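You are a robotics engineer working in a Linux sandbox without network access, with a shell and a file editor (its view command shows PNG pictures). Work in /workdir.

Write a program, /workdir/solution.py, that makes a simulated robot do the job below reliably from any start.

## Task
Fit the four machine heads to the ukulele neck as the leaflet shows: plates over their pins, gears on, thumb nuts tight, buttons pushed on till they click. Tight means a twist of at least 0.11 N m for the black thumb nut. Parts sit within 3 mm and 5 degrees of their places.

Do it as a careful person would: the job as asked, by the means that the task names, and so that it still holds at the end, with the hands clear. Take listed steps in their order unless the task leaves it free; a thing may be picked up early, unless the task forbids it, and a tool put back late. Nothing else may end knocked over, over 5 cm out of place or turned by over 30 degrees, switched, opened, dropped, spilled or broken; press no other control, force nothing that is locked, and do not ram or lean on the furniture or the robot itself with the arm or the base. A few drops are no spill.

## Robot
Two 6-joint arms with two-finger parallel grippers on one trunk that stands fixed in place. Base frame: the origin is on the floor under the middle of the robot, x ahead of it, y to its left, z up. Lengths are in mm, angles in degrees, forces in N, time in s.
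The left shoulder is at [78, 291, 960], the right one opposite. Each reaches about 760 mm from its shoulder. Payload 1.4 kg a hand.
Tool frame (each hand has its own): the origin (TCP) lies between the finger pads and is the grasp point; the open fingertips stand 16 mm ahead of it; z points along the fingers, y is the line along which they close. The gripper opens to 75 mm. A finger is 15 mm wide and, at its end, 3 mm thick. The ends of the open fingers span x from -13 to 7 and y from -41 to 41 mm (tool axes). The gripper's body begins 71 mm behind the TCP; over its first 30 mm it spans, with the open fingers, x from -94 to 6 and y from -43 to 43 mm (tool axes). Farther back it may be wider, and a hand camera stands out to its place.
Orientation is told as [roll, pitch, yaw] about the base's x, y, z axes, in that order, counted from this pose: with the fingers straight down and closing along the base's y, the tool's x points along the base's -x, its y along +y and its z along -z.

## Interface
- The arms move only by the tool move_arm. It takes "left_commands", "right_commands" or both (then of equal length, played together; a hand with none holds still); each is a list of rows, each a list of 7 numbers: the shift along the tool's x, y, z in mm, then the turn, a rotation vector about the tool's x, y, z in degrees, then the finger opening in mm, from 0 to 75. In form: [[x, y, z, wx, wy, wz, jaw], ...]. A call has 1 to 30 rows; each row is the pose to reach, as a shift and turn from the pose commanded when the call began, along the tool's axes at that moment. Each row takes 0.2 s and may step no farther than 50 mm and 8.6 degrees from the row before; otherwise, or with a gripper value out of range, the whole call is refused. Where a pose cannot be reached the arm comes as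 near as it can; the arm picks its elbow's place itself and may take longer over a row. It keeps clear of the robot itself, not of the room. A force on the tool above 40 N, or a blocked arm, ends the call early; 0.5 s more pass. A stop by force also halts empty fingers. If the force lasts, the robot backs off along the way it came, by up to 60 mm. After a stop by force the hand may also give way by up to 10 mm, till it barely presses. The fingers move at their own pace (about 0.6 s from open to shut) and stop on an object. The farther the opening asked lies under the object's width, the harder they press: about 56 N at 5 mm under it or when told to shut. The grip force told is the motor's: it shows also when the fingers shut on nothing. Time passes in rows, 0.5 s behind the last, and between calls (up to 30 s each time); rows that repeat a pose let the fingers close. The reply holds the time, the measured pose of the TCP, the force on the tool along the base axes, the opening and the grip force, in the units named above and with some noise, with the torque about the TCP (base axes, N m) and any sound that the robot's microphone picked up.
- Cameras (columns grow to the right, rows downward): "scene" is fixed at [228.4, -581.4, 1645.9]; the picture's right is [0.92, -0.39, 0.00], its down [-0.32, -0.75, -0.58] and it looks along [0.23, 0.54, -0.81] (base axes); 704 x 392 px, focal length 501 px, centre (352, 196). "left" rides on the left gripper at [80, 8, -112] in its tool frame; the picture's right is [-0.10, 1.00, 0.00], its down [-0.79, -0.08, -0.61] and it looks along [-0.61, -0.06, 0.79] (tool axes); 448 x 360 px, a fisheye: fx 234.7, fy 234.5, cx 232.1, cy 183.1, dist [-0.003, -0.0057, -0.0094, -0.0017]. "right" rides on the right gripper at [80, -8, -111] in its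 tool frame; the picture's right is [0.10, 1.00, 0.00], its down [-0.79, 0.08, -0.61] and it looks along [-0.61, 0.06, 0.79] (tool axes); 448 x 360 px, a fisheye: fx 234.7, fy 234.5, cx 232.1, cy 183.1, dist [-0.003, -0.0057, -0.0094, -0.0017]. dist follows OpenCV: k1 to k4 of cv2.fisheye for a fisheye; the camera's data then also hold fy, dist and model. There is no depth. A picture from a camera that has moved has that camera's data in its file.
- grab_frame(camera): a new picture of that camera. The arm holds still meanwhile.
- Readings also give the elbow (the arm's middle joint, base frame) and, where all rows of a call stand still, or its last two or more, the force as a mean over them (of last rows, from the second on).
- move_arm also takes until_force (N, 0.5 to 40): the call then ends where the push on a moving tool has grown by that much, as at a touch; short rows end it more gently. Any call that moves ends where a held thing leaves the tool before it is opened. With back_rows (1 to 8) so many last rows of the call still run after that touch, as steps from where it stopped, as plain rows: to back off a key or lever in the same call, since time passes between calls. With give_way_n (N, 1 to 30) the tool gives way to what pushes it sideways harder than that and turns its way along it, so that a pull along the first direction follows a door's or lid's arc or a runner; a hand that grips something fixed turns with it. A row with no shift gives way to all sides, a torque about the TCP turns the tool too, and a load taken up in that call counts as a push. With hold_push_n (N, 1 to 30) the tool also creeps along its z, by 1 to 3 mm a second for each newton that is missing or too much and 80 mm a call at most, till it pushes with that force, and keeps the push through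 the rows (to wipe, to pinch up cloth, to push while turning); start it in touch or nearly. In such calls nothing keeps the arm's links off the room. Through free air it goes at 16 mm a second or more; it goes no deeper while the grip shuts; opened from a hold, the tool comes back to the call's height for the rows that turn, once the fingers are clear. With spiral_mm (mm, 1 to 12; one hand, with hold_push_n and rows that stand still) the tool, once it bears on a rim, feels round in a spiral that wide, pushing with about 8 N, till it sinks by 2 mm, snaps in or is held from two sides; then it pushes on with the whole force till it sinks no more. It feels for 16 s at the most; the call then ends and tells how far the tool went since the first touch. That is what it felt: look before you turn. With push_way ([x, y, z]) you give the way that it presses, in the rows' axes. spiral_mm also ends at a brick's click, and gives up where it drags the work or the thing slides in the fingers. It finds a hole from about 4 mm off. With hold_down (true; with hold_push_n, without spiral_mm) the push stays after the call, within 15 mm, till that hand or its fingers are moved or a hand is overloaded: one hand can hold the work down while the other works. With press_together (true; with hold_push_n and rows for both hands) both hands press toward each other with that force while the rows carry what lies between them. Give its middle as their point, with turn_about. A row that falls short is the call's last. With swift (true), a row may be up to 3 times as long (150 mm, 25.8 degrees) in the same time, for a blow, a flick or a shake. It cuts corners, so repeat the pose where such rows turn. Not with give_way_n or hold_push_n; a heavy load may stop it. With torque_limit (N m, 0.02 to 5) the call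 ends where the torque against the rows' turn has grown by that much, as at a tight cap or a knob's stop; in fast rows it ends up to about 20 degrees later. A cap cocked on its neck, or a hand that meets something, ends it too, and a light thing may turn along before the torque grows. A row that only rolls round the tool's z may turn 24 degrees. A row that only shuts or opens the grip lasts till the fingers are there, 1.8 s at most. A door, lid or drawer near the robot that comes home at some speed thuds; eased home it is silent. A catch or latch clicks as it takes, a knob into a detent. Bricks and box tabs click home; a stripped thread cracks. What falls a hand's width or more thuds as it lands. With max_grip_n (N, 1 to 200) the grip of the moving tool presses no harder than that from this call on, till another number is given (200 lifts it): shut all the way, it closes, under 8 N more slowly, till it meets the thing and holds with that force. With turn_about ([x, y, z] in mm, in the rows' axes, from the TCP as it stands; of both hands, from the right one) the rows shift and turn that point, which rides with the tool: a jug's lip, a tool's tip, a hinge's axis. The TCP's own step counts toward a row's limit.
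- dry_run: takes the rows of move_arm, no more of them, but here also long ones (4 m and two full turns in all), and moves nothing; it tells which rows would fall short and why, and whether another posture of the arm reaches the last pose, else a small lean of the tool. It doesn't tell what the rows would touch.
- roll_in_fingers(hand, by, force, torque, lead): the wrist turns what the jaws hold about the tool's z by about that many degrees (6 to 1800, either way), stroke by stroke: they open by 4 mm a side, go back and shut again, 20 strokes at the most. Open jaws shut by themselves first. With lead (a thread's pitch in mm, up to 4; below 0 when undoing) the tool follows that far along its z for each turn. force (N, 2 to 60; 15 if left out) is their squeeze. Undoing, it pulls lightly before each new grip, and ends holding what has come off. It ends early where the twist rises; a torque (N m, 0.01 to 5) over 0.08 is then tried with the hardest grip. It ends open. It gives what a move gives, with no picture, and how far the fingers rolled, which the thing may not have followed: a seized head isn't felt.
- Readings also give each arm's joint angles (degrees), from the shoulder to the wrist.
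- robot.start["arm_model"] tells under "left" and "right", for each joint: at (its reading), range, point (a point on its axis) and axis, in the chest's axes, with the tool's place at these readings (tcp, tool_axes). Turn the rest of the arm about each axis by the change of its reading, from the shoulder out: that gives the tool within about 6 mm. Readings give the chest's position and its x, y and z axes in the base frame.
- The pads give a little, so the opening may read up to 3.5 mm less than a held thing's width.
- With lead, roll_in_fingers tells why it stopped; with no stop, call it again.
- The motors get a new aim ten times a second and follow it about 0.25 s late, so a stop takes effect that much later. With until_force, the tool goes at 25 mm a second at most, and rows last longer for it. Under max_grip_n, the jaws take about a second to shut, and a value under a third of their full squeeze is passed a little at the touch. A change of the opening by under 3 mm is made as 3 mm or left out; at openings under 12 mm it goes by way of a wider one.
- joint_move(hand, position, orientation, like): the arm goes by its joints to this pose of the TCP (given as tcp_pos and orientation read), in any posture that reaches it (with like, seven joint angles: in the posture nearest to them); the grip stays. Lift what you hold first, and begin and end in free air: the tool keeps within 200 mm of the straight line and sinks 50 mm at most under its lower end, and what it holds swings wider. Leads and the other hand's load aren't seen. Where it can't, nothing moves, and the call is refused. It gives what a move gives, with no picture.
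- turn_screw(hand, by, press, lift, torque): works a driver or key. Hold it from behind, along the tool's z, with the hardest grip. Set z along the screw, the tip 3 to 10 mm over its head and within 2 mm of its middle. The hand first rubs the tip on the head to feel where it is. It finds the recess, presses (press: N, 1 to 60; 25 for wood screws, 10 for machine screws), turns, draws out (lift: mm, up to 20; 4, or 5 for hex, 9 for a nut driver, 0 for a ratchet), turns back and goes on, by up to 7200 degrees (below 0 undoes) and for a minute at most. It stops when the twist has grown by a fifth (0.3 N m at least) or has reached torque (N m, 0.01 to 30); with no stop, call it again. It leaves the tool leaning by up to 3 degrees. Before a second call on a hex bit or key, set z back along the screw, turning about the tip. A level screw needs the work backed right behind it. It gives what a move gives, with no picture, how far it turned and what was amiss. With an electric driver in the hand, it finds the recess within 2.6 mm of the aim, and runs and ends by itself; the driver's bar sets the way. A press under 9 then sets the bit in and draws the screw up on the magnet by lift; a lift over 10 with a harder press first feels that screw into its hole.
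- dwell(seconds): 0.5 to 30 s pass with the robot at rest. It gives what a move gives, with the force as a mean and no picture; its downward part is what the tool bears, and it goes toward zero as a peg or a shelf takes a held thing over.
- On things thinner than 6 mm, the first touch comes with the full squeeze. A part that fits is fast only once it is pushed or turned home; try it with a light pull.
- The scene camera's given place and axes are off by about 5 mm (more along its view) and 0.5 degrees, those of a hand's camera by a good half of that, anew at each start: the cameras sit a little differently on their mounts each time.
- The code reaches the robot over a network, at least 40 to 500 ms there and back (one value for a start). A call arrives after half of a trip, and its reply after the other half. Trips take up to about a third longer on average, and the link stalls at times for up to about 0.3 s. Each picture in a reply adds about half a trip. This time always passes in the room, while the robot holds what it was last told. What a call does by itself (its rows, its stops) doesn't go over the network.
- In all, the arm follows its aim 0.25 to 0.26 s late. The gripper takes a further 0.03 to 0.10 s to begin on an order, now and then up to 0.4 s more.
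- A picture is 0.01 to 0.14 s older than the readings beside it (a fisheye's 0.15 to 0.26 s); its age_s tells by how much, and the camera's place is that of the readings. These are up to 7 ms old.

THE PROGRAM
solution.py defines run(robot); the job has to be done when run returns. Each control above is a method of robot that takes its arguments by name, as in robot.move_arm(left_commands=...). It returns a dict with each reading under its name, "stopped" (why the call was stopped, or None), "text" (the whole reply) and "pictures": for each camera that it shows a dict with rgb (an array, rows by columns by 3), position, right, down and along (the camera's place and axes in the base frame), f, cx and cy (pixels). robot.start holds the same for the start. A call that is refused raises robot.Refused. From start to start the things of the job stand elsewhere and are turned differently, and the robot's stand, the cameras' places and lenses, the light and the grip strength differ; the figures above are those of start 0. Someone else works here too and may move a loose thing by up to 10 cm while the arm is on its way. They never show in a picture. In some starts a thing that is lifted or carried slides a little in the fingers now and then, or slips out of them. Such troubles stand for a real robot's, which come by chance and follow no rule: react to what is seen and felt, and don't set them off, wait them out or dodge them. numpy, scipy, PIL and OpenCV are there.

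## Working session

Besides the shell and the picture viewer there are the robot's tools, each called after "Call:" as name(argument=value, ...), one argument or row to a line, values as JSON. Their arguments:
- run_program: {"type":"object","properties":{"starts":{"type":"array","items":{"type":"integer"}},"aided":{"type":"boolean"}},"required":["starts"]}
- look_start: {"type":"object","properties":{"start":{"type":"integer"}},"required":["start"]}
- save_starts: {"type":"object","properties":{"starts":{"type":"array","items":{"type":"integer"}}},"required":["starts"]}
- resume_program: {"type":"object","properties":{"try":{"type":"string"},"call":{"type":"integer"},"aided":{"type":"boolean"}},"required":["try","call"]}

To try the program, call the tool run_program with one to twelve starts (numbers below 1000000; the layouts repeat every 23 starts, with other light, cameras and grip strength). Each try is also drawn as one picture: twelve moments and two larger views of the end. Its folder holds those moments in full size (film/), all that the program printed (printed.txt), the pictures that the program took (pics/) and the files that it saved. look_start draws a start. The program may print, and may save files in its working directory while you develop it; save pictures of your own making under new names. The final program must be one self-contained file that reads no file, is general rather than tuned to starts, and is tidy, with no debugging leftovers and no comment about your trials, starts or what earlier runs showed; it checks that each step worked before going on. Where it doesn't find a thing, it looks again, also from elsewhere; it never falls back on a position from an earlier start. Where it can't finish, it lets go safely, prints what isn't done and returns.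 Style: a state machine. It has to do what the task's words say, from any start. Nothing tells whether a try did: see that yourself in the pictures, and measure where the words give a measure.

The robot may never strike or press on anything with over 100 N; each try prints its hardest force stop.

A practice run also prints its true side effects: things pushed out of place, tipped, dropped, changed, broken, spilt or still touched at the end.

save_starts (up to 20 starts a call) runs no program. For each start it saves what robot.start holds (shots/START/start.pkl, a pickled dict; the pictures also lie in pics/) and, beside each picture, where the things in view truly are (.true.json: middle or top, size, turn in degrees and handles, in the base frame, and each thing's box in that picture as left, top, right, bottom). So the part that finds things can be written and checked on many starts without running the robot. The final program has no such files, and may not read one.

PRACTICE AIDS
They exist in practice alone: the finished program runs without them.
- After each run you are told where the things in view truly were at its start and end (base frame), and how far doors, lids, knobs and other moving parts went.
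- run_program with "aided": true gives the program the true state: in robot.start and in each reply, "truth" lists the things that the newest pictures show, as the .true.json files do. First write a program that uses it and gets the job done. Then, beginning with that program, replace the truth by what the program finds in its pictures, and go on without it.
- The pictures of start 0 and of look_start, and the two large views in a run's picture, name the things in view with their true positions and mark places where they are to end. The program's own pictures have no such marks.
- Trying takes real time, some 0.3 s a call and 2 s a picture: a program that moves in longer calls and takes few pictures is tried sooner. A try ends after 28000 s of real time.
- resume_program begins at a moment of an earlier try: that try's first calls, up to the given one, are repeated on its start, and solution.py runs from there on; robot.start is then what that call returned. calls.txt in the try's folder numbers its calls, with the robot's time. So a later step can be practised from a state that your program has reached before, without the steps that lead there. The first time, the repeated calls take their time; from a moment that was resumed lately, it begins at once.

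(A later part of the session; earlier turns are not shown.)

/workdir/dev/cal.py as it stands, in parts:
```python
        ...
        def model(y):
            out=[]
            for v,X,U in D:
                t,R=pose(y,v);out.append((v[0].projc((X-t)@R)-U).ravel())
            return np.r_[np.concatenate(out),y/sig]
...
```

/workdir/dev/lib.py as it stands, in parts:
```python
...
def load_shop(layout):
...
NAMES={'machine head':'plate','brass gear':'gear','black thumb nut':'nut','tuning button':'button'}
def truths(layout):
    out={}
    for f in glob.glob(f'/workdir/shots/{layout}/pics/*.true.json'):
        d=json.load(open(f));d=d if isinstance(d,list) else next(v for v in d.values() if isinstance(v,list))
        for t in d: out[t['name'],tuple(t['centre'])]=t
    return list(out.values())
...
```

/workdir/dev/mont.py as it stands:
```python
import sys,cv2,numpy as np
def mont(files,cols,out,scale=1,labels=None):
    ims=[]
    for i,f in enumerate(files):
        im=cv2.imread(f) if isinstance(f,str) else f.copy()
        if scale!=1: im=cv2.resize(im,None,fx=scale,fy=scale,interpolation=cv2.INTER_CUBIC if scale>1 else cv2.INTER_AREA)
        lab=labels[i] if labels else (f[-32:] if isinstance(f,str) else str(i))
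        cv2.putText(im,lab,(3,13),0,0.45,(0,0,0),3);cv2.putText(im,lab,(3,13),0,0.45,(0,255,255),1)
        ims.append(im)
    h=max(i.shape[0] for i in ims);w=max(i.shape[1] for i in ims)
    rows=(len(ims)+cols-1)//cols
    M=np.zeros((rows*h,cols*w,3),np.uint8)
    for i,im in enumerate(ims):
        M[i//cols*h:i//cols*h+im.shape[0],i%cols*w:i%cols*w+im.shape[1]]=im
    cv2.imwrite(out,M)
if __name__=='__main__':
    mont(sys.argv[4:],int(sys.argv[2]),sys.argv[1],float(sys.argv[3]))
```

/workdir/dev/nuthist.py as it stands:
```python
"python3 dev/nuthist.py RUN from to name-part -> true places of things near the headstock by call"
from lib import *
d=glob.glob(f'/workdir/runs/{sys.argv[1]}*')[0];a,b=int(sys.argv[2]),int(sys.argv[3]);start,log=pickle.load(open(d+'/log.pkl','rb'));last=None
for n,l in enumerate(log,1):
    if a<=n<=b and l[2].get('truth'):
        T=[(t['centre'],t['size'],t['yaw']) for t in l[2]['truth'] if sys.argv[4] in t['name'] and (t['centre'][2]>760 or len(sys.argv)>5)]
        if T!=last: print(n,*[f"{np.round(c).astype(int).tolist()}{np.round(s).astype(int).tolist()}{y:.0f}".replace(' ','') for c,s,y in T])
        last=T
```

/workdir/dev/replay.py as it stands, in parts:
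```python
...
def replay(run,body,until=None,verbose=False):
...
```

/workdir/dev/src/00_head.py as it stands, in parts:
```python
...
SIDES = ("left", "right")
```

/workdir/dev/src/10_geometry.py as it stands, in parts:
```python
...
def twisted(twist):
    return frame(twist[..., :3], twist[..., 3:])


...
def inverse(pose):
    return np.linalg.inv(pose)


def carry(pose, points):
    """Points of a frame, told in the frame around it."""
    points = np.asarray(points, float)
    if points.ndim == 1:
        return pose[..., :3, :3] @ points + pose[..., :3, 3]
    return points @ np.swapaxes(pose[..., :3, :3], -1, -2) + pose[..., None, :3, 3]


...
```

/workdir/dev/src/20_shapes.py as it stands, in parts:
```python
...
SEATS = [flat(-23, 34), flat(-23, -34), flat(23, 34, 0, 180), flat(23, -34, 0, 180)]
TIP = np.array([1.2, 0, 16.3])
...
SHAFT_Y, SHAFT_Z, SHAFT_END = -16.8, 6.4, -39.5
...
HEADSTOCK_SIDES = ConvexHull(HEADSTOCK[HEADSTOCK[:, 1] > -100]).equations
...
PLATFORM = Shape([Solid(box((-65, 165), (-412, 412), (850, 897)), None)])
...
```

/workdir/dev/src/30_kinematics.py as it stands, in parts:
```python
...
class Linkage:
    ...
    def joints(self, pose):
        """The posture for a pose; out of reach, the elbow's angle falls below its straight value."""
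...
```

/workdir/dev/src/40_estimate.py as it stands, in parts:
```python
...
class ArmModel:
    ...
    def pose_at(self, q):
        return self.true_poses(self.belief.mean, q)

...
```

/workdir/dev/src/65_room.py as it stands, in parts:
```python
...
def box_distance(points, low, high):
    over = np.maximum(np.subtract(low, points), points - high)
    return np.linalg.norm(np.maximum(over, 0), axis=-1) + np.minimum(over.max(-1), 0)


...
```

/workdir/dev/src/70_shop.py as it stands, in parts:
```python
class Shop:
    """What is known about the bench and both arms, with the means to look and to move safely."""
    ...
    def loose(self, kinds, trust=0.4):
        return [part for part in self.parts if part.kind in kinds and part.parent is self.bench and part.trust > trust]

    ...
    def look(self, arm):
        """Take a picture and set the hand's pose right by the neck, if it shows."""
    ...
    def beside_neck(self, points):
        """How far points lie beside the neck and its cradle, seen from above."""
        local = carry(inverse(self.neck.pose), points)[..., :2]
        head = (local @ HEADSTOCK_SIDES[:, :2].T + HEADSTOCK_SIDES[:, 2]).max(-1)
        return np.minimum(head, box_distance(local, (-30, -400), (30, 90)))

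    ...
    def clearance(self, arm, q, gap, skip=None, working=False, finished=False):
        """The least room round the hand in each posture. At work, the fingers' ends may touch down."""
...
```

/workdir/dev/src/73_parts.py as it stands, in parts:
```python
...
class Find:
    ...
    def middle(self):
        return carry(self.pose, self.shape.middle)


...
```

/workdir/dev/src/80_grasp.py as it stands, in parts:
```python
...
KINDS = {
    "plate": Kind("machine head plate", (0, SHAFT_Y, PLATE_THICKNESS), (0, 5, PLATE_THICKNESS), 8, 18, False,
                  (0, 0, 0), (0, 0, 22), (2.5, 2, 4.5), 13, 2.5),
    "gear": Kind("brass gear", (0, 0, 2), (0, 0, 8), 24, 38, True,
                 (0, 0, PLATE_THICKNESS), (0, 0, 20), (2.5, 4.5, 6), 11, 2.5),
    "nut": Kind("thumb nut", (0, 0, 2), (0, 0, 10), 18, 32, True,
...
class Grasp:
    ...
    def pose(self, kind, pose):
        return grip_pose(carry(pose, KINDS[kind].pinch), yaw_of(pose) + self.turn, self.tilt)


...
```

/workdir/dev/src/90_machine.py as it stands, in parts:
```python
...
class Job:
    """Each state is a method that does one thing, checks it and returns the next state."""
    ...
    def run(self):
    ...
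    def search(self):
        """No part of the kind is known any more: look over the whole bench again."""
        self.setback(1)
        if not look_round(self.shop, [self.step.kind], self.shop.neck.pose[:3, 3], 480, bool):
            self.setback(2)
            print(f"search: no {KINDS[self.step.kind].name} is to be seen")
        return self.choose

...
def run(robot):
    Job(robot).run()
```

```bash
cd /workdir && cat dev/mock.py && cat dev/lib.py && cat dev/ed.py dev/build.py dev/x_guard.py && ls dev
```

```text
"state machine on a kinematic fake robot with stubbed vision: catches slips of the pen and planning dead ends"
import lib,sys,random
from lib import *
L=int(sys.argv[1]);P=float(sys.argv[2]) if len(sys.argv)>2 else 0;verbose=len(sys.argv)>3
rnd=random.Random(L)
shop=load_shop(L);real=[p for k in KINDS for p in sorted(shop.loose([k]),key=lambda p:-p.trust)[:4]]
class Fake:
    class Refused(Exception): pass
    def __init__(s): s.start=shop.robot.start;s.r={k:v for k,v in s.start.items() if k!='pictures'};s.r['stopped']=None;s.rows=0;s.pose={a:read_pose(s.start,a) for a in SIDES};s.strokes=0
    def move_arm(s,**k):
        side='left' if 'left_commands' in k else 'right';rows=np.array(k[side+'_commands']);s.rows+=len(rows)+4
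        s.pose[side]=p=s.pose[side]@twisted(rows[-1,:6]);r=dict(s.r)
        r[side+'_tcp_pos']=p[:3,3];r[side+'_orientation']=Rotation.from_matrix((p@spin(1,-180))[:3,:3]).as_euler('xyz',degrees=True)
        r[side+'_finger_gap']=max(rows[-1,6],KINDS[job.part.kind].width-1.5) if job.part is not None and STATE not in('slide_out','make_room') else rows[-1,6]
        r[side+'_wrist_torque']=[0,0,.3 if STATE=='tighten' or job.turner and job.turner.turned>2200 else 0];r['heard']='snap';r[side+'_force']=[0,0,2.];r['stopped']='force' if rnd.random()<P/25 else None
        if r['stopped'] and rnd.random()<.3: r[side+'_finger_gap']=0
        s.r=r;return r
robot=Fake();shop.robot=robot
for a in shop.arms: a.robot=robot
job=Job.__new__(Job);lib.Shop=lambda r:shop;Job.__init__(job,robot)
STATE=''
def note(*a):
    global STATE
    if a[0]=='STATE': STATE=a[1]
    if a[0]=='PLAN': print(f'{a[1]}{a[2]}',a[3][:2].round().astype(int),f'{a[4][0]}{a[6]:.0f}{"" if a[7] else "via"}:{a[8]:.0f}/{a[9]:.0f}',end=' | ' if not verbose else '\n',flush=True)
    elif a[0] in('SLIDE','LEAFLET','PUSH AT'): print(a[0],*[np.round(x) if x is not None else x for x in a[1:]],end=' | ')
    elif a[0]=='shaft gap': print('S',end=' ')
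    elif verbose and a[0]=='STATE': print(' >',a[1])
lib.note=note
class V: anchored=True
lib.survey=lambda s:None;lib.take_stock=lambda *a:[]
type(shop).look=lambda s,arm:V()
type(shop).measure=lambda s,*a,**k:rnd.random()>P
type(shop).shows=lambda s,*a:True
type(shop).note_touch=lambda *a:None
lib.confirm=lambda s,v,p,d=1:rnd.random()>P
def look_round(s,kinds,c,reach,enough):
    found=[p for p in s.loose(kinds,.5)];enough(found);return found
lib.look_round=look_round
def sight(s):
    s.nut.local=s.seat@frame((0,0,10+max(6-s.turned/360,0)));s.plate.put(shop.neck,s.seat@spin(2,3*(s.pauses==0)),ON_PIN)
NutTurner.sight=sight
lib.Heights=lambda s:s.heights
ButtonPusher.is_captive=(lambda f:lambda s:f(s) or True)(ButtonPusher.is_captive)
Arm.strain=lambda s,*a:np.zeros(6)
t=time.time();print('LAYOUT',L);job.run();print(f'sim {robot.rows*.2:.0f} cpu {time.time()-t:.0f}')
import os;os.environ.setdefault("OMP_NUM_THREADS","1");os.environ.setdefault("OPENBLAS_NUM_THREADS","1")
import sys,json,pickle,time,os,glob
sys.path.insert(0,'/workdir/dev')
from build import source
from mont import mont
_own=os.environ.get('SOL')
if _own: exec(compile(open(glob.glob(f'/workdir/runs/{_own}*')[0]+'/solution.py').read().split('import pickle as _pickle')[0],'own.py','exec'))
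else: exec(compile(source(),'solution.py','exec'))
np.set_printoptions(suppress=True,precision=2,linewidth=190)
_LOG=[(0,0,{})]
def note(*a,**k): pass
def trace(*a,**k): pass
def overlay(rgb,uv,size=380,cols=None,half=None):
    m=(uv.min(0)+uv.max(0))/2;h=half or np.clip(np.ptp(uv,axis=0).max()/2+8,20,230);z=size/2/h
    M=np.array([[-z,0,size/2+z*m[0]],[0,-z,size/2+z*m[1]]]);im=cv2.warpAffine(np.ascontiguousarray(rgb[...,::-1]),M,(size,size),flags=cv2.INTER_CUBIC)
    for i,p in enumerate(uv@M[:,:2].T+M[:,2]):
        if cols is not False: cv2.circle(im,tuple((p*16).astype(int)),18,(0,255,0) if cols is None else cols[i],-1,cv2.LINE_AA,4)
    return im
def show(tr,pose,size=380,half=None,dots=True):
    P,N,M=tr.outline(pose)
    rgb=(255*(tr.picture.light/255)**(1/2.2)).round().astype(np.uint8)
    if len(P)<2: return cv2.resize(rgb[::-1,::-1,::-1],(size,size))
    uv,n=tr.pixels(pose,P,N);d,w=tr.picture.edges(uv,n,M,1.5)
    return overlay(rgb,uv,size,dots and [(0,255,0) if a>.3 and abs(b)<1.2 else (255,0,255) for a,b in zip(w,d)],half)
def sheet(ims,cols=5,path='/workdir/out/m.png'):
    ims=list(ims)
    while len(ims)%cols and len(ims)>cols: ims.append(0*ims[0])
    cv2.imwrite(path,np.vstack([np.hstack(ims[i:i+cols]) for i in range(0,len(ims),cols)]))
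def label(im,text):
    for k,t in enumerate(text.split('\n')): cv2.putText(im,t,(3,14+15*k),0,.45,(255,255,0),1,cv2.LINE_AA)
    return im
def cases(pattern='*',**want):
    return [c for f in sorted(glob.glob(f'/workdir/out/cases/{pattern}.pkl')) for c in pickle.load(open(f,'rb')) if all(c[k]==v for k,v in want.items())]
def case_tracker(c,shape):
    pic=Picture(dict(c['data'],rgb=cv2.imread(c['file'])[...,::-1].copy()),c['colour'],0)
    table=dict(SHAPES,NECK=NECK,LEAFLET=LEAFLET,PLATFORM=PLATFORM,fingers=finger_shape(round(c['gap'],1)))
    return Tracker(pic,shape,[(table[n],p) for n,p in c['screens']])
def plot(series,size=(250,230),title='',lim=None):
    "series: list of (x,y) arrays"
    im=np.full((size[1],size[0],3),40,np.uint8);X=np.concatenate([np.ravel(s[0]) for s in series]);Y=np.concatenate([np.ravel(s[1]) for s in series])
    lo,hi=(np.array([X.min(),Y.min()]),np.array([X.max(),Y.max()])) if lim is None else map(np.array,lim)
    f=lambda x,y:np.c_[10+(x-lo[0])/(hi[0]-lo[0]+1e-9)*(size[0]-20),size[1]-10-(y-lo[1])/(hi[1]-lo[1]+1e-9)*(size[1]-45)].astype(np.int32)
    cv2.polylines(im,[f(np.array([lo[0],hi[0]]),np.zeros(2)),f(np.zeros(2),np.array([lo[1],hi[1]]))],False,(90,90,90))
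    for (x,y),c in zip(series,itertools.cycle([(0,255,0),(0,160,255),(255,200,0),(255,0,255),(255,255,255),(0,0,255)])):
        p=f(np.asarray(x),np.asarray(y));cv2.polylines(im,[p],False,c,1,cv2.LINE_AA)
        for a in p: cv2.circle(im,tuple(map(int,a)),2,c,-1)
    cv2.rectangle(im,(0,0),size,(0,0,0),2)
    return label(im,f'{title}\nx {lo[0]:.1f}..{hi[0]:.1f} y {lo[1]:.2f}..{hi[1]:.2f}')
def load_shop(layout):
    "a shop as surveyed, without views"
    s=pickle.load(open(f'/workdir/out/shops/{layout}.pkl','rb'))
    class R: start=s['start']
    shop=Shop(R())
    for k,v in s['arms'].items(): shop.belief.mean[shop.belief.blocks[k]]=v
    shop.bench=Thing(shop.belief,'bench',None,None,s['bench'],np.zeros(6))
    shop.neck=Thing(shop.belief,'neck',NECK,shop.bench,inverse(s['bench'])@s['neck'],np.zeros(6))
    shop.leaflet=Thing(shop.belief,'leaflet',LEAFLET,shop.bench,inverse(s['bench'])@s['leaflet'],np.zeros(6))
    for kind,pose,trust in s['parts']:
        p=Thing(shop.belief,kind,SHAPES[kind],shop.bench,inverse(s['bench'])@pose,np.zeros(6));p.trust=trust;shop.parts.append(p)
    shop.heights=Heights.__new__(Heights);shop.heights.__dict__.update(s['heights'])
    return shop
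NAMES={'machine head':'plate','brass gear':'gear','black thumb nut':'nut','tuning button':'button'}
def truths(layout):
    out={}
    for f in glob.glob(f'/workdir/shots/{layout}/pics/*.true.json'):
        d=json.load(open(f));d=d if isinstance(d,list) else next(v for v in d.values() if isinstance(v,list))
        for t in d: out[t['name'],tuple(t['centre'])]=t
    return list(out.values())
def load_views(layout,when='late'):
    s=pickle.load(open(f'/workdir/out/shops/v{layout}.pkl','rb'));w=s[when]
    class R: start=s['start']
    shop=Shop(R())
    for k,v in w['arms'].items(): shop.belief.mean[shop.belief.blocks[k]]=v
    shop.bench=Thing(shop.belief,'bench',None,None,w['bench'],np.zeros(6))
    shop.neck=Thing(shop.belief,'neck',NECK,shop.bench,inverse(w['bench'])@w['neck'],np.zeros(6))
    for c in s['views'][:w['count']]:
        arm=shop.arms[SIDES.index(c['side'])];v=View(Picture(dict(c['data'],rgb=cv2.imread(c['file'])[...,::-1].copy()),c['colour']),arm)
        v.q=c['q'];v.fingers=finger_shape(round(c['gap'],1));v.n=c['n'];shop.survey.append(v)
    return shop
def sub(p,*pairs):
    import glob
    p=glob.glob('/workdir/dev/src/'+p+'*')[0];s=open(p).read()
    for a,b in zip(pairs[::2],pairs[1::2]):
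        assert s.count(a)==1,(p,a,s.count(a));s=s.replace(a,b)
    open(p,'w').write(s)
def cut(p,a,b,new):
    import glob
    p=glob.glob('/workdir/dev/src/'+p+'*')[0];s=open(p).read()
    assert s.count(a)==1,(p,a,s.count(a));i=s.index(a);j=s.index(b,i+1) if b else len(s)
    open(p,'w').write(s[:i]+new+s[j:])
import sys,glob,re
def source(extra=(),dev=True,upto='99'):
    s=''.join(open(f).read() for f in sorted(glob.glob('/workdir/dev/src/*.py')) if f.split('/')[-1][:2]<=upto)
    if not dev: return ''.join(l for l in s.splitlines(True) if not l.rstrip().endswith('# dev'))
    return s+''.join('\n\n'+open(f).read() for f in extra)
if __name__=='__main__':
    a=sys.argv[1:]
    open('/workdir/solution.py','w').write(source(dev=False) if a==['final'] else source(a+['/workdir/dev/hook.py']))
_after=Job.after_trouble;_choose=Job.choose
def _guard(self):
    t=_LOG[-1][2].get('t',0)
    return getattr(self,'n',0)>8 or t>4200
def after_trouble(self,state):
    self.n=getattr(self,'n',0)+1
    return self.report if _guard(self) else _after(self,state)
def choose(self):
    return self.finish if _guard(self) else _choose(self)
Job.after_trouble=after_trouble;Job.choose=choose
base.py
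build.py
cache.py
cachev.py
cal.py
cases.py
e1.py
e2.py
ed.py
endtruth.py
fake.py
geo.py
hook.py
inhand.py
lib.py
map.py
mock.py
mont.py
n.sh
nuthist.py
nuts.py
passive.py
pics.py
refresh.py
replay.py
slips.py
src
t1.py
t2.py
t3.py
t4.py
t5.py
t6.py
t7.py
t8.py
times.py
v.py
w.py
x_all.py
x_bed.py
x_dith.py
x_exp.py
x_fit.py
x_guard.py
x_nut.py
x_push.py
x_ramp.py
x_servo.py
x_skew.py
x_survey.py
yaws.py
```

View /workdir/start0/pics/000_scene.png

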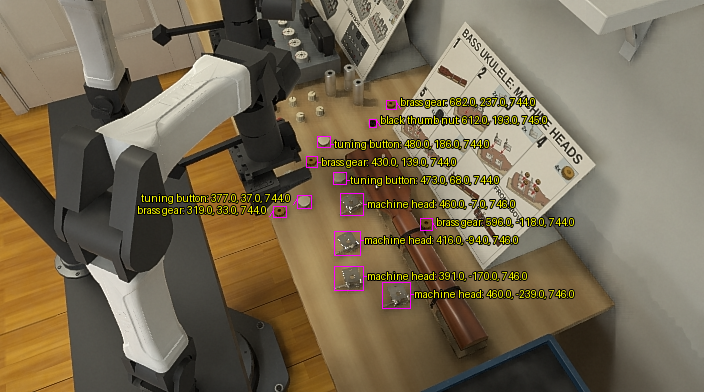

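```bash
cd /workdir && cat dev/n.sh; bash dev/n.sh 029_start37 235 275 "zzz" | cut -c1-230 | head -90; python3 dev/nuthist.py 029_start37 225 270 "machine head" 1 | cut -c1-200 | head -30
```

```text
#!/bin/bash
# n.sh RUN from to [exclude-pattern]
awk -v a=$2 -v b=$3 '{n=substr($1,2)+0; if(n>=a&&n<=b) print}' /workdir/runs/$1/notes.txt | grep -vE "${4:-zzzz}" | sed -E 's/ t=[0-9]+\]/]/; s/ +/ /g' | cut -c1-150
[236] see neck ok sup 0.84 n 120 sur 0.9 [ 0.04 -0.39 0.05 -0.01 0.03 -0.04]
[236] see gear ok sup 0.85 n 53 sur 1.3 [ 0.09 0.04 0.1 -0.22 0.02 -0.01]
[236] line up [-0.52 0.24 0.05 -0.28 0.21 0. ]
[236] STATE put_on
[237] lower 11 0 [-0.24 0.36 10.45 0.02 0.13 -0.06] [-0.2 0.7 0.6]
[238] lower 4.6 0 [-0.1 0.13 4.25 0.13 0.04 0.05] [ 0. -0.6 0.3]
[239] lower 0 3 [-0.1 0.15 -0.37 0.12 0.02 -0.05] [0. 0.3 3.3]
[239] STATE release
[241] STATE check
[242] see neck ok sup 0.79 n 132 sur 0.8 [-0.21 0.13 0.06 0.05 0.06 -0.09]
[242] see gear ok sup 0.85 n 53 sur 0.5 [ 0.01 -0.11 0.05 -0.1 0.17 0. ]
[242] AFTER gear [ 0.02 -0.09 0.01 -0.1 0.18 0. ]
[242] STATE choose
[242] STATE approach
[242] PLAN gear 2 [ 394.13 -276.32 747.5 ] right 300.0 40.0 True 12.35 6.78 [ 464.65 -337.46 795.33] 89.08
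[246] see neck ok sup 0.74 n 101 sur 0.6 [-0.02 0.51 -0.03 0.15 0.01 -0.02]
[246] see gear ok sup 0.54 n 65 sur 0.6 [-0.83 1.61 0.03 0. 0.01 0.02]
[246] confirm gear 0.72 0.49 [ 0.11 -0.2 0. 0. 0. 0. ] True
[246] STATE pick
[248] see neck ok sup 0.85 n 62 sur 0.4 [ 0.03 0.16 0.09 -0.02 -0.02 -0.01]
[248] see gear ok sup 0.55 n 69 sur 0.6 [-0.14 0.22 -0.08 0.02 0.03 0.01]
[249] touch -0.38
[250] pick off [ 0.99 -1.49 0.43 0.35 0.13 -0.11]
[251] gap 22.4 58.2
[253] see neck ok sup 0.64 n 88 sur 1.4 [ 0.45 0.27 0.65 0.2 -0.12 -0.16]
[253] see gear* ok sup 0.70 n 71 sur 2.9 [-5.4 -0.15 -5.19 0.34 -1.03 0. ]
[253] STATE bring
[256] see neck ok sup 0.82 n 153 sur 0.8 [-0.27 -0.4 0.11 -0.1 0.02 -0.01]
[256] see gear ok sup 0.53 n 72 sur 0.8 [-0.53 -0.07 0.08 0.06 0.49 0. ]
[256] line up [-1.29 -1.06 12.94 -0.02 0.44 -0.07]
[258] see neck ok sup 0.58 n 128 sur 0.8 [-0.05 -0.37 -0.05 -0.11 0.02 -0.06]
[258] see gear ok sup 0.62 n 68 sur 0.3 [ 0.15 0.02 -0.05 0.1 -0.15 -0. ]
[258] line up [-1.38 -0.03 0.19 0.19 -0.08 -0.05]
[258] STATE put_on
[259] lower 11 0 [-1.16 0.32 11.03 0.01 0.12 0.12] [-1.3 -0.9 -0.4]
[260] lower 4.6 0 [ 2.77 -2.6 10.2 -0.42 -0.93 0.05] [-0.4 -0.7 0.6]
[261] coax 0 [ 0.9 3.79 9.91 0.83 -0.45 0.36] [-0.7 -0.6 1. ]
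[262] coax 1 [ 0.24 -2.63 10.06 -0.4 -0.26 -0.32] [-0.3 -0.9 3.9]
[263] coax 2 [ 3.27 0.67 10.03 0.15 -0.84 0.47] [-0.5 0.6 2.7]
[264] coax 3 [ 0.32 1.82 9.87 0.49 -0.37 -0.01] [-1. 0.3 3.5]
[265] coax 4 [ 1.59 -12.06 6.94 -2.58 -0.32 -0.95] [ 2.4 -0.7 -0.2]
[266] coax 5 [ 5.26 -9.03 8.76 -2.16 -1.02 -0.19] [ 3.4 -1.1 0.1]
[266] TROUBLE the brass gear does not go down its post
[266] STATE recover
[266] STATE put_back
[271] see neck ok sup 0.46 n 107 sur 1.6 [ 0.17 0.88 0.36 0.41 0. -0.12]
[271] see gear ok sup 0.54 n 69 sur 0.3 [-0.24 -0.03 0.06 -0.01 0.15 0. ]
[272] set down at -5.29 [0.3 0.3 0.3]
[274] STATE choose
[274] STATE approach
[274] PLAN gear 2 [ 338.32 -280.89 747.36] right 120.0 10.0 True 4.94 2.64 [ 464.8 -337.68 795.24] -90.94
225 [426,-295,797][44,13,56]-136 [429,-391,797][44,13,56]45 [477,-343,797][44,13,56]45 [378,-343,797][44,13,56]-136
239 [426,-295,797][44,13,56]-136 [429,-391,797][44,13,56]45 [477,-343,797][44,13,56]45 [378,-343,796][44,13,56]-136
240 [426,-295,797][44,13,56]-136 [429,-391,797][44,13,56]45 [477,-343,797][44,13,56]45 [378,-344,797][44,13,56]-135
241 [426,-295,797][44,13,56]-136 [429,-391,797][44,13,56]45 [477,-343,797][44,13,56]45 [378,-343,797][44,13,56]-136
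254 [425,-297,799][44,13,56]-127 [429,-391,797][44,13,56]45 [477,-343,797][44,13,56]45 [378,-343,797][44,13,56]-136
```

```bash
cd /workdir && grep -n "TROUBLE" runs/029_start31/notes.txt | cut -c1-200; cat dev/hook.py; cat dev/replay.py; cat dev/refresh.py
```

```text
631:[560 t=1545] TROUBLE the thumb nut is not between the fingers
686:[605 t=1670] TROUBLE the thumb nut has not come along
715:[626 t=1731] TROUBLE the fingers did not close on the thumb nut
756:[659 t=1830] TROUBLE the fingers did not close on the thumb nut
768:[671 t=1873] TROUBLE the right arm ended early: stopped in row 18 (right hand): the force on the tool passed its limit at 43 N (the readings are from after the stop); the commanded pose is now the
771:[672 t=1875] TROUBLE the right arm ended early: stopped in row 6 (right hand): the force on the tool passed its limit at 40 N (the readings are from after the stop); the commanded pose is now the 
777:[672 t=1875] TROUBLE no hand can take the thumb nut
788:[681 t=1907] TROUBLE no hand can take the thumb nut
794:[681 t=1907] TROUBLE no hand can take the thumb nut
import pickle as _pickle, traceback as _tb, time as _time
_LOG=[];_NOTES=open('notes.txt','w')
def note(*a):
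    print(f'[{len(_LOG)} t={_LOG[-1][2].get("t",0) if _LOG and _LOG[-1][2] else 0:.0f}]',*[np.round(x,2) if isinstance(x,(np.ndarray,float)) else x for x in a],file=_NOTES,flush=True)
def trace(tag,*a):
    if tag=='sight':
        name,tr,g,off,cov,sur,good=a
        if g.count>=8: note('  see',name,'ok' if good else 'NO',f'sup {g.support:.2f} n {g.count} sur {sur:.1f}',off)
    else: note(tag,*a)
class _Rec:
    def __init__(s,r): s._r=r;s.start=r.start;s.Refused=r.Refused
    def __getattr__(s,name):
        def call(**k):
            try: out=getattr(s._r,name)(**k)
            except s._r.Refused as e:
                _LOG.append((name,k,{'refused':str(e)}));raise
            rec={a:b for a,b in out.items() if a!='pictures'}
            if out.get('pictures'): rec['pictures']={c:{a:b for a,b in p.items() if a!='rgb'} for c,p in out['pictures'].items()}
            if 't' not in rec and _LOG: rec['t']=_LOG[-1][2].get('t',0)
            _LOG.append((name,k,rec));return out
        return call
_run=run
def run(robot):
    np.set_printoptions(suppress=True,precision=2,linewidth=200)
    t0=_time.process_time()
    try: _run(_Rec(robot))
    finally:
        _pickle.dump((robot.start,_LOG),open('log.pkl','wb'))
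        print(f'cpu {_time.process_time()-t0:.0f}')
from lib import *
import lib,glob
class End(BaseException): pass
class Replay:
    class Refused(Exception): pass
    def __init__(s,run,until=None):
        s.dir=glob.glob(f'/workdir/runs/{run}*')[0];s.start,s.log=pickle.load(open(s.dir+'/log.pkl','rb'));s.n=0;s.until=until or len(s.log)
        s.files=sorted((f for f in glob.glob(s.dir+'/pics/*.png') if '/000_' not in f),key=lambda f:int(f.split('/')[-1].split('_')[0]));s.k=0
        assert len(s.files)==sum(l[0]=='grab_frame' for l in s.log),len(s.files)
    def __getattr__(s,name):
        def call(**k):
            if s.n>=s.until: raise End('end')
            nm,kw,r=s.log[s.n];s.n+=1
            if nm!=name: raise End(f'call {s.n}: {name} but was {nm}')
            if 'refused' in r: raise s.Refused(r['refused'])
            r=dict(r)
            if r.get('pictures'): r['pictures']={c:dict(p,rgb=cv2.imread(s.files[s.k])[...,::-1].copy()) for c,p in r['pictures'].items()};s.k+=1
            return r
        return call
def replay(run,body,until=None,verbose=False):
    "returns robot, traces; robot.shop is the Shop"
    r=Replay(run,until);T=[]
    def tr(tag,*a): T.append((r.n,tag,*a))
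    lib.trace=tr
    lib.note=(lambda *a:print(r.n,*a)) if verbose else (lambda *a:None)
    init=Shop.__init__
    def keep(s,rob): r.shop=s;init(s,rob)
    Shop.__init__=keep
    try: body(r)
    except End as e: print('replay:',e,r.n)
    except Trouble as e: print('trouble',e,r.n)
    finally: Shop.__init__=init
    return r,T
def script(path):
    exec(open(path).read(),lib.__dict__);return lib.run
from lib import *
import sys
for L in map(int,sys.argv[1:]):
    t=time.time();shop=load_views(L);find_leaflet(shop);shop.heights=Heights(shop);shop.heights.leave_out([])
    take_stock(shop,shop.survey,KINDS,shop.neck.pose[:3,3],480);shop.heights=Heights(shop)
    state=dict(start=shop.robot.start,mean=shop.belief.mean,
        arms={(a.side,n):shop.belief.mean[shop.belief.blocks[a.side,n]] for a in shop.arms for n in ArmModel.DOUBTS},
        bench=shop.bench.pose,neck=shop.neck.pose,leaflet=shop.leaflet.pose,parts=[(p.kind,p.pose,p.trust) for p in shop.parts],
        heights={k:v for k,v in shop.heights.__dict__.items()})
    pickle.dump(state,open(f'/workdir/out/shops/{L}.pkl','wb'));print(L,round(time.time()-t),flush=True)
```

```bash
cd /workdir && cat > dev/t9.py <<'E'
from replay import *
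import sys
run_,upto=sys.argv[1],int(sys.argv[2])
r,T=replay(run_,lambda rob:Job(rob).run(),upto-1)
shop=r.shop
name,kw,rep=r.log[upto-1]
side='left' if 'left_commands' in kw else 'right';arm=shop.arms[SIDES.index(side)]
rows=np.array(kw[side+'_commands']);print(name,len(rows),{k:v for k,v in kw.items() if 'comm' not in k},rep['stopped'])
poses=arm.aim@twisted(rows[:,:6]);q=arm.linkage.joints(poses);q=np.vstack([arm.model.q,q])
P=arm.model.pose_at(q);into=inverse(shop.neck.pose)
for i,(p,qq) in enumerate(zip(P,q)):
    s=f'{i} tcp {p[:3,3].round()} tip(neck) {carry(into@p,TIP).round()} clear {shop.clearance(arm,qq,arm.gap):.1f} q {qq.round()}'
    if arm.held is not None: s+=f' part {carry(into@p@arm.hold,(0,0,0)).round()}'
    print(s)
print(rep[side+'_tcp_pos'],rep[side+'_force'],[k for k in rep if k.startswith('h')], rep.get('heard'))
E
SOL=029 timeout 550 python3 dev/t9.py 029_start37 254 2>&1 | tail -40
```

```text
bring: the right arm ended early: stopped in row 4 (right hand): the held thing left the tool; the commanded pose is now the measured one
replay: end 253
move_arm 30 {} None
0 tcp [ 386. -271.  795.] tip(neck) [-70.  21. -12.] clear 6.2 q [ 18.  22. 128.  19. 129.  70.] part [-73.  22. -18.]
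1 tcp [ 392. -269.  828.] tip(neck) [-68.  27.  22.] clear 3.9 q [ 18.  18. 124.  27. 129.  70.] part [-71.  28.  16.]
2 tcp [ 392. -269.  861.] tip(neck) [-68.  27.  55.] clear 31.1 q [ 18.  14. 121.  35. 129.  70.] part [-71.  28.  49.]
3 tcp [ 388. -270.  895.] tip(neck) [-70.  23.  88.] clear 61.8 q [ 18.  10. 118.  42. 129.  70.] part [-73.  24.  82.]
4 tcp [ 388. -271.  891.] tip(neck) [-70.  23.  84.] clear 58.2 q [ 17.  10. 117.  41. 126.  65.] part [-73.  24.  79.]
5 tcp [ 389. -272.  888.] tip(neck) [-69.  24.  81.] clear 55.2 q [ 15.  10. 117.  40. 123.  59.] part [-73.  24.  75.]
6 tcp [ 390. -273.  886.] tip(neck) [-68.  24.  78.] clear 52.7 q [ 14.  10. 117.  39. 120.  53.] part [-72.  24.  73.]
7 tcp [ 392. -274.  884.] tip(neck) [-66.  25.  76.] clear 50.5 q [ 12.  10. 117.  37. 116.  48.] part [-70.  24.  71.]
8 tcp [ 394. -276.  882.] tip(neck) [-64.  25.  74.] clear 48.3 q [ 11.  10. 117.  36. 113.  42.] part [-68.  25.  69.]
9 tcp [ 396. -278.  881.] tip(neck) [-61.  26.  73.] clear 45.2 q [  9.  11. 117.  35. 110.  36.] part [-66.  25.  68.]
10 tcp [ 399. -281.  880.] tip(neck) [-58.  27.  72.] clear 42.4 q [  8.  11. 117.  34. 106.  31.] part [-62.  26.  67.]
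11 tcp [ 403. -284.  880.] tip(neck) [-54.  28.  71.] clear 39.9 q [  6.  11. 117.  32. 103.  25.] part [-58.  26.  66.]
12 tcp [ 406. -287.  880.] tip(neck) [-49.  29.  71.] clear 38.0 q [  5.  11. 117.  31. 100.  19.] part [-54.  27.  66.]
13 tcp [ 411. -291.  880.] tip(neck) [-44.  30.  71.] clear 37.2 q [  3.  11. 116.  30.  96.  13.] part [-48.  28.  66.]
14 tcp [ 415. -295.  880.] tip(neck) [-38.  32.  71.] clear 37.4 q [  2.  12. 116.  29.  93.   8.] part [-42.  29.  67.]
15 tcp [ 420. -299.  881.] tip(neck) [-32.  33.  72.] clear 37.9 q [ -0.  12. 116.  27.  90.   2.] part [-36.  30.  67.]
16 tcp [ 425. -304.  881.] tip(neck) [-25.  34.  73.] clear 38.9 q [ -2.  12. 116.  26.  87.  -4.] part [-28.  31.  68.]
17 tcp [ 431. -309.  883.] tip(neck) [-18.  35.  74.] clear 40.2 q [ -3.  12. 116.  25.  83.  -9.] part [-21.  32.  69.]
18 tcp [ 437. -315.  884.] tip(neck) [-10.  36.  76.] clear 42.1 q [ -5.  12. 116.  24.  80. -15.] part [-13.  33.  71.]
19 tcp [ 443. -320.  886.] tip(neck) [-2. 38. 78.] clear 44.5 q [ -6.  13. 116.  22.  77. -21.] part [-4. 34. 73.]
20 tcp [ 450. -326.  889.] tip(neck) [ 7. 39. 81.] clear 47.6 q [ -8.  13. 116.  21.  73. -26.] part [ 5. 36. 76.]
21 tcp [ 456. -332.  891.] tip(neck) [16. 40. 84.] clear 51.2 q [ -9.  13. 115.  20.  70. -32.] part [15. 37. 79.]
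22 tcp [ 463. -338.  895.] tip(neck) [25. 41. 88.] clear 55.6 q [-11.  13. 115.  19.  67. -38.] part [24. 38. 82.]
23 tcp [ 464. -338.  873.] tip(neck) [26. 42. 66.] clear 34.1 q [-11.  15. 118.  14.  67. -38.] part [25. 39. 61.]
24 tcp [ 463. -338.  852.] tip(neck) [25. 41. 45.] clear 13.0 q [-11.  18. 120.   9.  67. -38.] part [24. 38. 40.]
25 tcp [ 463. -338.  852.] tip(neck) [25. 41. 45.] clear 12.6 q [-10.  17. 121.   8.  68. -37.] part [24. 38. 39.]
26 tcp [ 463. -339.  852.] tip(neck) [25. 41. 46.] clear 13.0 q [-11.  18. 119.  10.  66. -38.] part [24. 38. 40.]
27 tcp [ 463. -338.  852.] tip(neck) [25. 41. 45.] clear 12.7 q [-10.  17. 121.   8.  68. -37.] part [24. 38. 40.]
28 tcp [ 463. -338.  852.] tip(neck) [25. 41. 46.] clear 13.0 q [-11.  18. 119.  10.  66. -38.] part [24. 38. 40.]
29 tcp [ 463. -338.  852.] tip(neck) [25. 41. 45.] clear 12.8 q [-11.  17. 121.   8.  68. -38.] part [24. 38. 40.]
30 tcp [ 463. -338.  852.] tip(neck) [25. 41. 45.] clear 13.0 q [-11.  18. 120.  10.  66. -38.] part [24. 38. 40.]
[467.5, -337.4, 850.7] [-0.2, 0.3, 0.3] [] None
```

```bash
cd /workdir && bash dev/n.sh 029_start31 660 682 "zzz" | cut -c1-230 | head -60
```

```text
[661] STATE find_again
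[664] see neck ok sup 0.82 n 137 sur 0.9 [-0.27 -0.05 0.1 -0.11 0.02 0.18]
[666] see neck ok sup 0.97 n 176 sur 1.3 [-0.54 -0.74 -0.3 -0.11 0.18 -0.19]
[669] see neck ok sup 0.73 n 148 sur 0.9 [ 0.62 -0.5 0.01 -0.07 -0.03 -0.17]
[669] FOUND ('nut', 0.68, 481.0, -82.0)
[669] STATE choose
[669] STATE approach
[669] PLAN nut 2 [ 63.21 -443.46 745.58] left 0.0 -30.0 True inf inf [461.39 -16.24 800.61] 73.9
[669] SLIDE 21.51 [160. 0. 0.]
[669] STATE slide_out
[671] TROUBLE the right arm ended early: stopped in row 18 (right hand): the force on the tool passed its limit at 43 N (the readings are from after t
[671] STATE recover
[671] STATE find_again
[672] TROUBLE the right arm ended early: stopped in row 6 (right hand): the force on the tool passed its limit at 40 N (the readings are from after th
[672] STATE recover
[672] STATE choose
[672] STATE approach
[672] PLAN nut 2 [481.05 -81.88 745.58] left 0.0 -30.0 True inf inf [461.39 -16.24 800.61] 73.9
[672] SLIDE inf None
[672] TROUBLE no hand can take the thumb nut
[672] STATE recover
[672] STATE find_again
[675] see neck ok sup 0.83 n 125 sur 0.9 [-1.06 -0.16 -0.24 -0.07 0.16 0.07]
[678] see neck ok sup 0.84 n 133 sur 0.5 [-0.35 -0.3 -0.19 -0.07 0.03 -0.04]
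[681] see neck ok sup 0.80 n 138 sur 0.5 [ 0.33 -0.25 -0.02 -0.06 -0.04 -0.07]
[681] FOUND ('nut', 0.77, 493.0, -62.0)
[681] STATE choose
[681] STATE approach
[681] PLAN nut 2 [ 456.65 -208.37 745.53] left 0.0 -30.0 True inf inf [461.39 -16.23 800.55] 73.9
[681] SLIDE inf None
[681] TROUBLE no hand can take the thumb nut
[681] STATE recover
[681] STATE choose
[681] STATE approach
[681] PLAN nut 2 [ 456.65 -208.37 745.53] left 0.0 -30.0 True inf inf [461.39 -16.23 800.55] 73.9
[681] SLIDE inf None
[681] TROUBLE no hand can take the thumb nut
[681] STATE report
```

```bash
cd /workdir && cat > dev/t9.py <<'E'
from lib import *
for L in range(23):
    shop=load_shop(L);out=[];plat=[]
    for k in KINDS:
        for p in sorted(shop.loose([k]),key=lambda p:-p.trust)[:4]:
            dots=np.vstack([s.starts+s.runs*t for s in p.shape.body for t in (0,.25,.5,.75)]);w=carry(p.pose,dots)
            loc=carry(inverse(shop.neck.pose),w)
            head=(loc[:,:2]@HEADSTOCK_SIDES[:,:2].T+HEADSTOCK_SIDES[:,2]).max(-1).min()
            cr=shop.beside_neck(w).min()
            w[:,2]=shop.neck.pose[2,3]+6.4
            d=[]
            for seat in SEATS:
                o=carry(inverse(shop.neck.pose@seat),w)-(0,SHAFT_Y,SHAFT_Z)
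                d.append([box_distance(o,(SHAFT_END,-2.5,-6),(0,2.5,6)).min(),box_distance(o,(-57,-14,-5),(-30,14,5)).min()])
            d=np.min(d,0)
            if min(cr,d.min())<6: out.append(f'{k}@{carry(inverse(shop.neck.pose),p.middle)[:2].round().astype(int).tolist()} h{head:.0f} c{cr:.0f} s{d[0]:.0f} b{d[1]:.0f}')
            plat.append(box_distance(p.middle[:2],PLATFORM.corners.min(0)[:2],PLATFORM.corners.max(0)[:2]))
    loc=np.array([carry(inverse(shop.neck.pose),np.array(t['centre'],float)) for t in truths(L) if any(t['name'].startswith(n) for n in NAMES)])
    print(L,'plat',round(min(plat)),'X',loc[:,0].min().round(),loc[:,0].max().round(),'Y',loc[:,1].min().round(),loc[:,1].max().round(),' | '.join(out))
E
python3 dev/t9.py
```

```text
0 plat 147 X -220.0 146.0 Y -255.0 217.0 plate@[-86, -17] h10 c10 s5 b-5 | nut@[-31, 105] h12 c6 s65 b67
1 plat 190 X -225.0 10.0 Y -236.0 265.0 button@[-58, 51] h-2 c-2 s18 b6 | button@[-74, -13] h15 c15 s16 b1
2 plat 78 X -205.0 149.0 Y -306.0 218.0 plate@[-83, -81] h15 c15 s1 b-5 | gear@[58, 78] h-1 c-1 s13 b1 | nut@[73, -26] h19 c19 s3 b-5 | button@[-95, 29] h35 c35 s19 b1
3 plat 102 X -209.0 134.0 Y -313.0 239.0 plate@[-90, -52] h11 c11 s-2 b-5 | nut@[-42, -143] h40 c3 s80 b70
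4 plat 38 X -241.0 229.0 Y -312.0 277.0 plate@[-69, -163] h55 c4 s89 b78 | plate@[-67, -314] h192 c4 s233 b221
5 plat 151 X -217.0 68.0 Y -307.0 283.0 nut@[69, -19] h15 c15 s-2 b-5
6 plat 46 X -221.0 139.0 Y -342.0 187.0 gear@[-80, 31] h23 c23 s9 b-5
7 plat 120 X -215.0 1.0 Y -215.0 216.0 plate@[-89, -25] h13 c13 s3 b-5 | button@[-61, 42] h1 c1 s9 b-2
8 plat 57 X -215.0 -45.0 Y -371.0 194.0 gear@[-68, -11] h11 c11 s15 b2 | button@[-81, -71] h24 c24 s12 b-4
9 plat 156 X -221.0 206.0 Y -331.0 263.0 plate@[-70, 3] h-9 c-9 s-2 b-5
10 plat 121 X -225.0 76.0 Y -361.0 216.0 nut@[-41, -96] h7 c2 s33 b24
11 plat 190 X -189.0 129.0 Y -246.0 274.0 plate@[-68, -178] h56 c5 s96 b84 | gear@[-92, 28] h34 c34 s18 b-1
12 plat 95 X -209.0 195.0 Y -327.0 193.0 plate@[-81, 8] h7 c7 s0 b-5 | plate@[-61, -330] h215 c3 s255 b243 | nut@[57, -31] h3 c3 s2 b-5 | button@[-61, 67] h1 c1 s34 b22
13 plat 59 X -224.0 115.0 Y -323.0 251.0 plate@[-79, -84] h7 c7 s10 b-2 | button@[-78, 14] h19 c19 s2 b-5
14 plat 24 X -230.0 -0.0 Y -359.0 285.0 plate@[-95, -88] h28 c28 s13 b-4 | gear@[-72, 27] h15 c15 s0 b-5
15 plat 177 X -202.0 116.0 Y -230.0 255.0 plate@[-101, -75] h27 c27 s9 b-5 | gear@[42, 94] h1 c1 s29 b19 | nut@[-70, 34] h15 c15 s7 b-5
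16 plat 82 X -203.0 71.0 Y -299.0 219.0 plate@[-83, -10] h7 c7 s-0 b-5
17 plat 165 X -234.0 81.0 Y -310.0 237.0 plate@[-99, -79] h26 c26 s17 b-3 | nut@[-70, 22] h15 c15 s-1 b-5
18 plat 39 X -215.0 158.0 Y -350.0 182.0 nut@[-64, 45] h9 c9 s16 b5 | button@[-78, -27] h19 c19 s12 b-3
19 plat 44 X -227.0 73.0 Y -303.0 200.0 gear@[67, -42] h11 c11 s11 b-1 | nut@[-74, -24] h21 c21 s18 b4
20 plat 150 X -209.0 239.0 Y -288.0 233.0 gear@[60, 82] h2 c2 s17 b5 | button@[-64, -36] h5 c5 s-1 b-5
21 plat 153 X -213.0 113.0 Y -308.0 203.0 gear@[49, -79] h2 c2 s47 b36 | nut@[-52, -77] h6 c6 s14 b3
22 plat 169 X -251.0 24.0 Y -255.0 240.0 plate@[-87, -85] h15 c15 s11 b-1 | button@[-91, 46] h30 c30 s24 b3
```

```bash
cd /workdir && cat > dev/dump.py <<'E'
"dump.py RUN from upto : pickle the shop at a call with the views since 'from' (run with SOL=RUN)"
from replay import *
import sys
run_,a,b=sys.argv[1],int(sys.argv[2]),int(sys.argv[3])
views={};look=Shop.look
def keep(s,arm):
    v=look(s,arm)
    if s.robot.n>=a: v.fixed=v.camera;v.hand=v.model.pose_at(v.q);v.neck=s.neck.pose;views[s.robot.n]=v
    return v
Shop.look=keep
r,T=replay(run_,lambda rob:Job(rob).run(),b)
shop=r.shop;shop.robot=None;shop.survey=[]
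for arm in shop.arms: arm.robot=None;arm.reply={k:v for k,v in arm.reply.items() if k!='pictures'}
pickle.dump((shop,views),open(f'/workdir/out/dump_{run_}_{b}.pkl','wb'));print('dumped',sorted(views))
E
(SOL=029 python3 dev/dump.py 029_start41 450 473 > out/d41.txt 2>&1 &) ; (SOL=029 python3 dev/dump.py 029_start31 560 591 > out/d31.txt 2>&1 &)
python3 - <<'E'
import glob,re,collections,numpy as np
S=collections.defaultdict(list)
for f in sorted(glob.glob('/workdir/runs/02[89]*/notes.txt')):
    L=open(f).read().split('\n');state=''
    for i,l in enumerate(L):
        m=re.search(r'STATE (\w+)',l)
        if m: state=m[1];first=True
        m=re.search(r'see (plate|gear|nut)(\*?) (ok|NO) sup ([\d.]+) n (\d+)',l)
        if m and state in('check','run_down'):
            n=l.split()[0];anch=any(x.startswith(n+' ') and 'see neck ok' in x for x in L[max(i-4,0):i])
            S[state,m[1]].append((float(m[4]),anch,m[2],f.split('/')[-2][:11]+n))
for k,v in S.items():
    s=np.array([x[0] for x in v]);print(k,len(v),np.percentile(s,[0,5,10,25,50,75]).round(2),'unanchored',sum(not x[1] for x in v),'shift',sum(x[2]=='*' for x in v))
    if k[0]=='check': print('   ',[(x[0],x[1],x[2],x[3]) for x in v if x[0]<.72 or not x[1]])
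E
```

```text
('check', 'plate') 32 [0.61 0.62 0.67 0.72 0.8  0.82] unanchored 0 shift 0
    [(0.71, True, '', '028_start30[201'), (0.68, True, '', '028_start30[282'), (0.63, True, '', '028_start33[256'), (0.67, True, '', '028_start33[297'), (0.61, True, '', '029_start23[247'), (0.61, True, '', '029_start23[285'), (0.71, True, '', '029_start31[187')]
('check', 'gear') 35 [0.63 0.67 0.69 0.72 0.76 0.84] unanchored 3 shift 7
    [(0.63, True, '', '028_start25[222'), (0.71, True, '', '028_start29[291'), (0.71, True, '', '028_start30[367'), (0.7, True, '', '028_start33[316'), (0.71, True, '', '029_start23[307'), (0.63, True, '', '029_start31[244'), (0.69, True, '', '029_start31[284'), (0.92, False, '', '029_start31[313'), (0.77, False, '', '029_start37[330'), (0.71, True, '', '029_start41[295'), (0.69, False, '', '029_start41[314')]
('check', 'nut') 59 [0.   0.   0.03 0.44 0.75 0.92] unanchored 3 shift 18
    [(0.5, True, '*', '028_start25[621'), (0.7, True, '', '028_start30[386'), (0.7, True, '', '029_start23[640'), (0.7, True, '', '029_start31[332'), (0.62, False, '*', '029_start31[547'), (0.08, True, '', '029_start31[549'), (0.52, False, '', '029_start31[551'), (0.0, True, '', '029_start31[563'), (0.11, True, '', '029_start31[565'), (0.0, True, '', '029_start31[567'), (0.0, True, '', '029_start31[569'), (0.68, True, '', '029_start41[331'), (0.52, True, '*', '029_start41[452'), (0.04, True, '', '029_start41[454'), (0.0, False, '', '029_start41[456'), (0.2, True, '', '029_start41[458'), (0.61, True, '*', '029_start41[488'), (0.62, True, '*', '029_start41[496'), (0.0, True, '', '029_start41[503'), (0.22, True, '', '029_start41[506'), (0.08, True, '', '029_start41[509'), (0.62, True, '*', '029_start41[512'), (0.38, True, '', '029_start41[539'), (0.0, True, '', '029_start41[542'),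 (0.37, True, '', '029_start41[544'), (0.04, True, '', '029_start41[568')]
('run_down', 'nut') 156 [0.08 0.14 0.52 0.73 0.88 0.93] unanchored 2 shift 6
('run_down', 'plate') 156 [0.42 0.53 0.59 0.71 0.77 0.86] unanchored 2 shift 0
```

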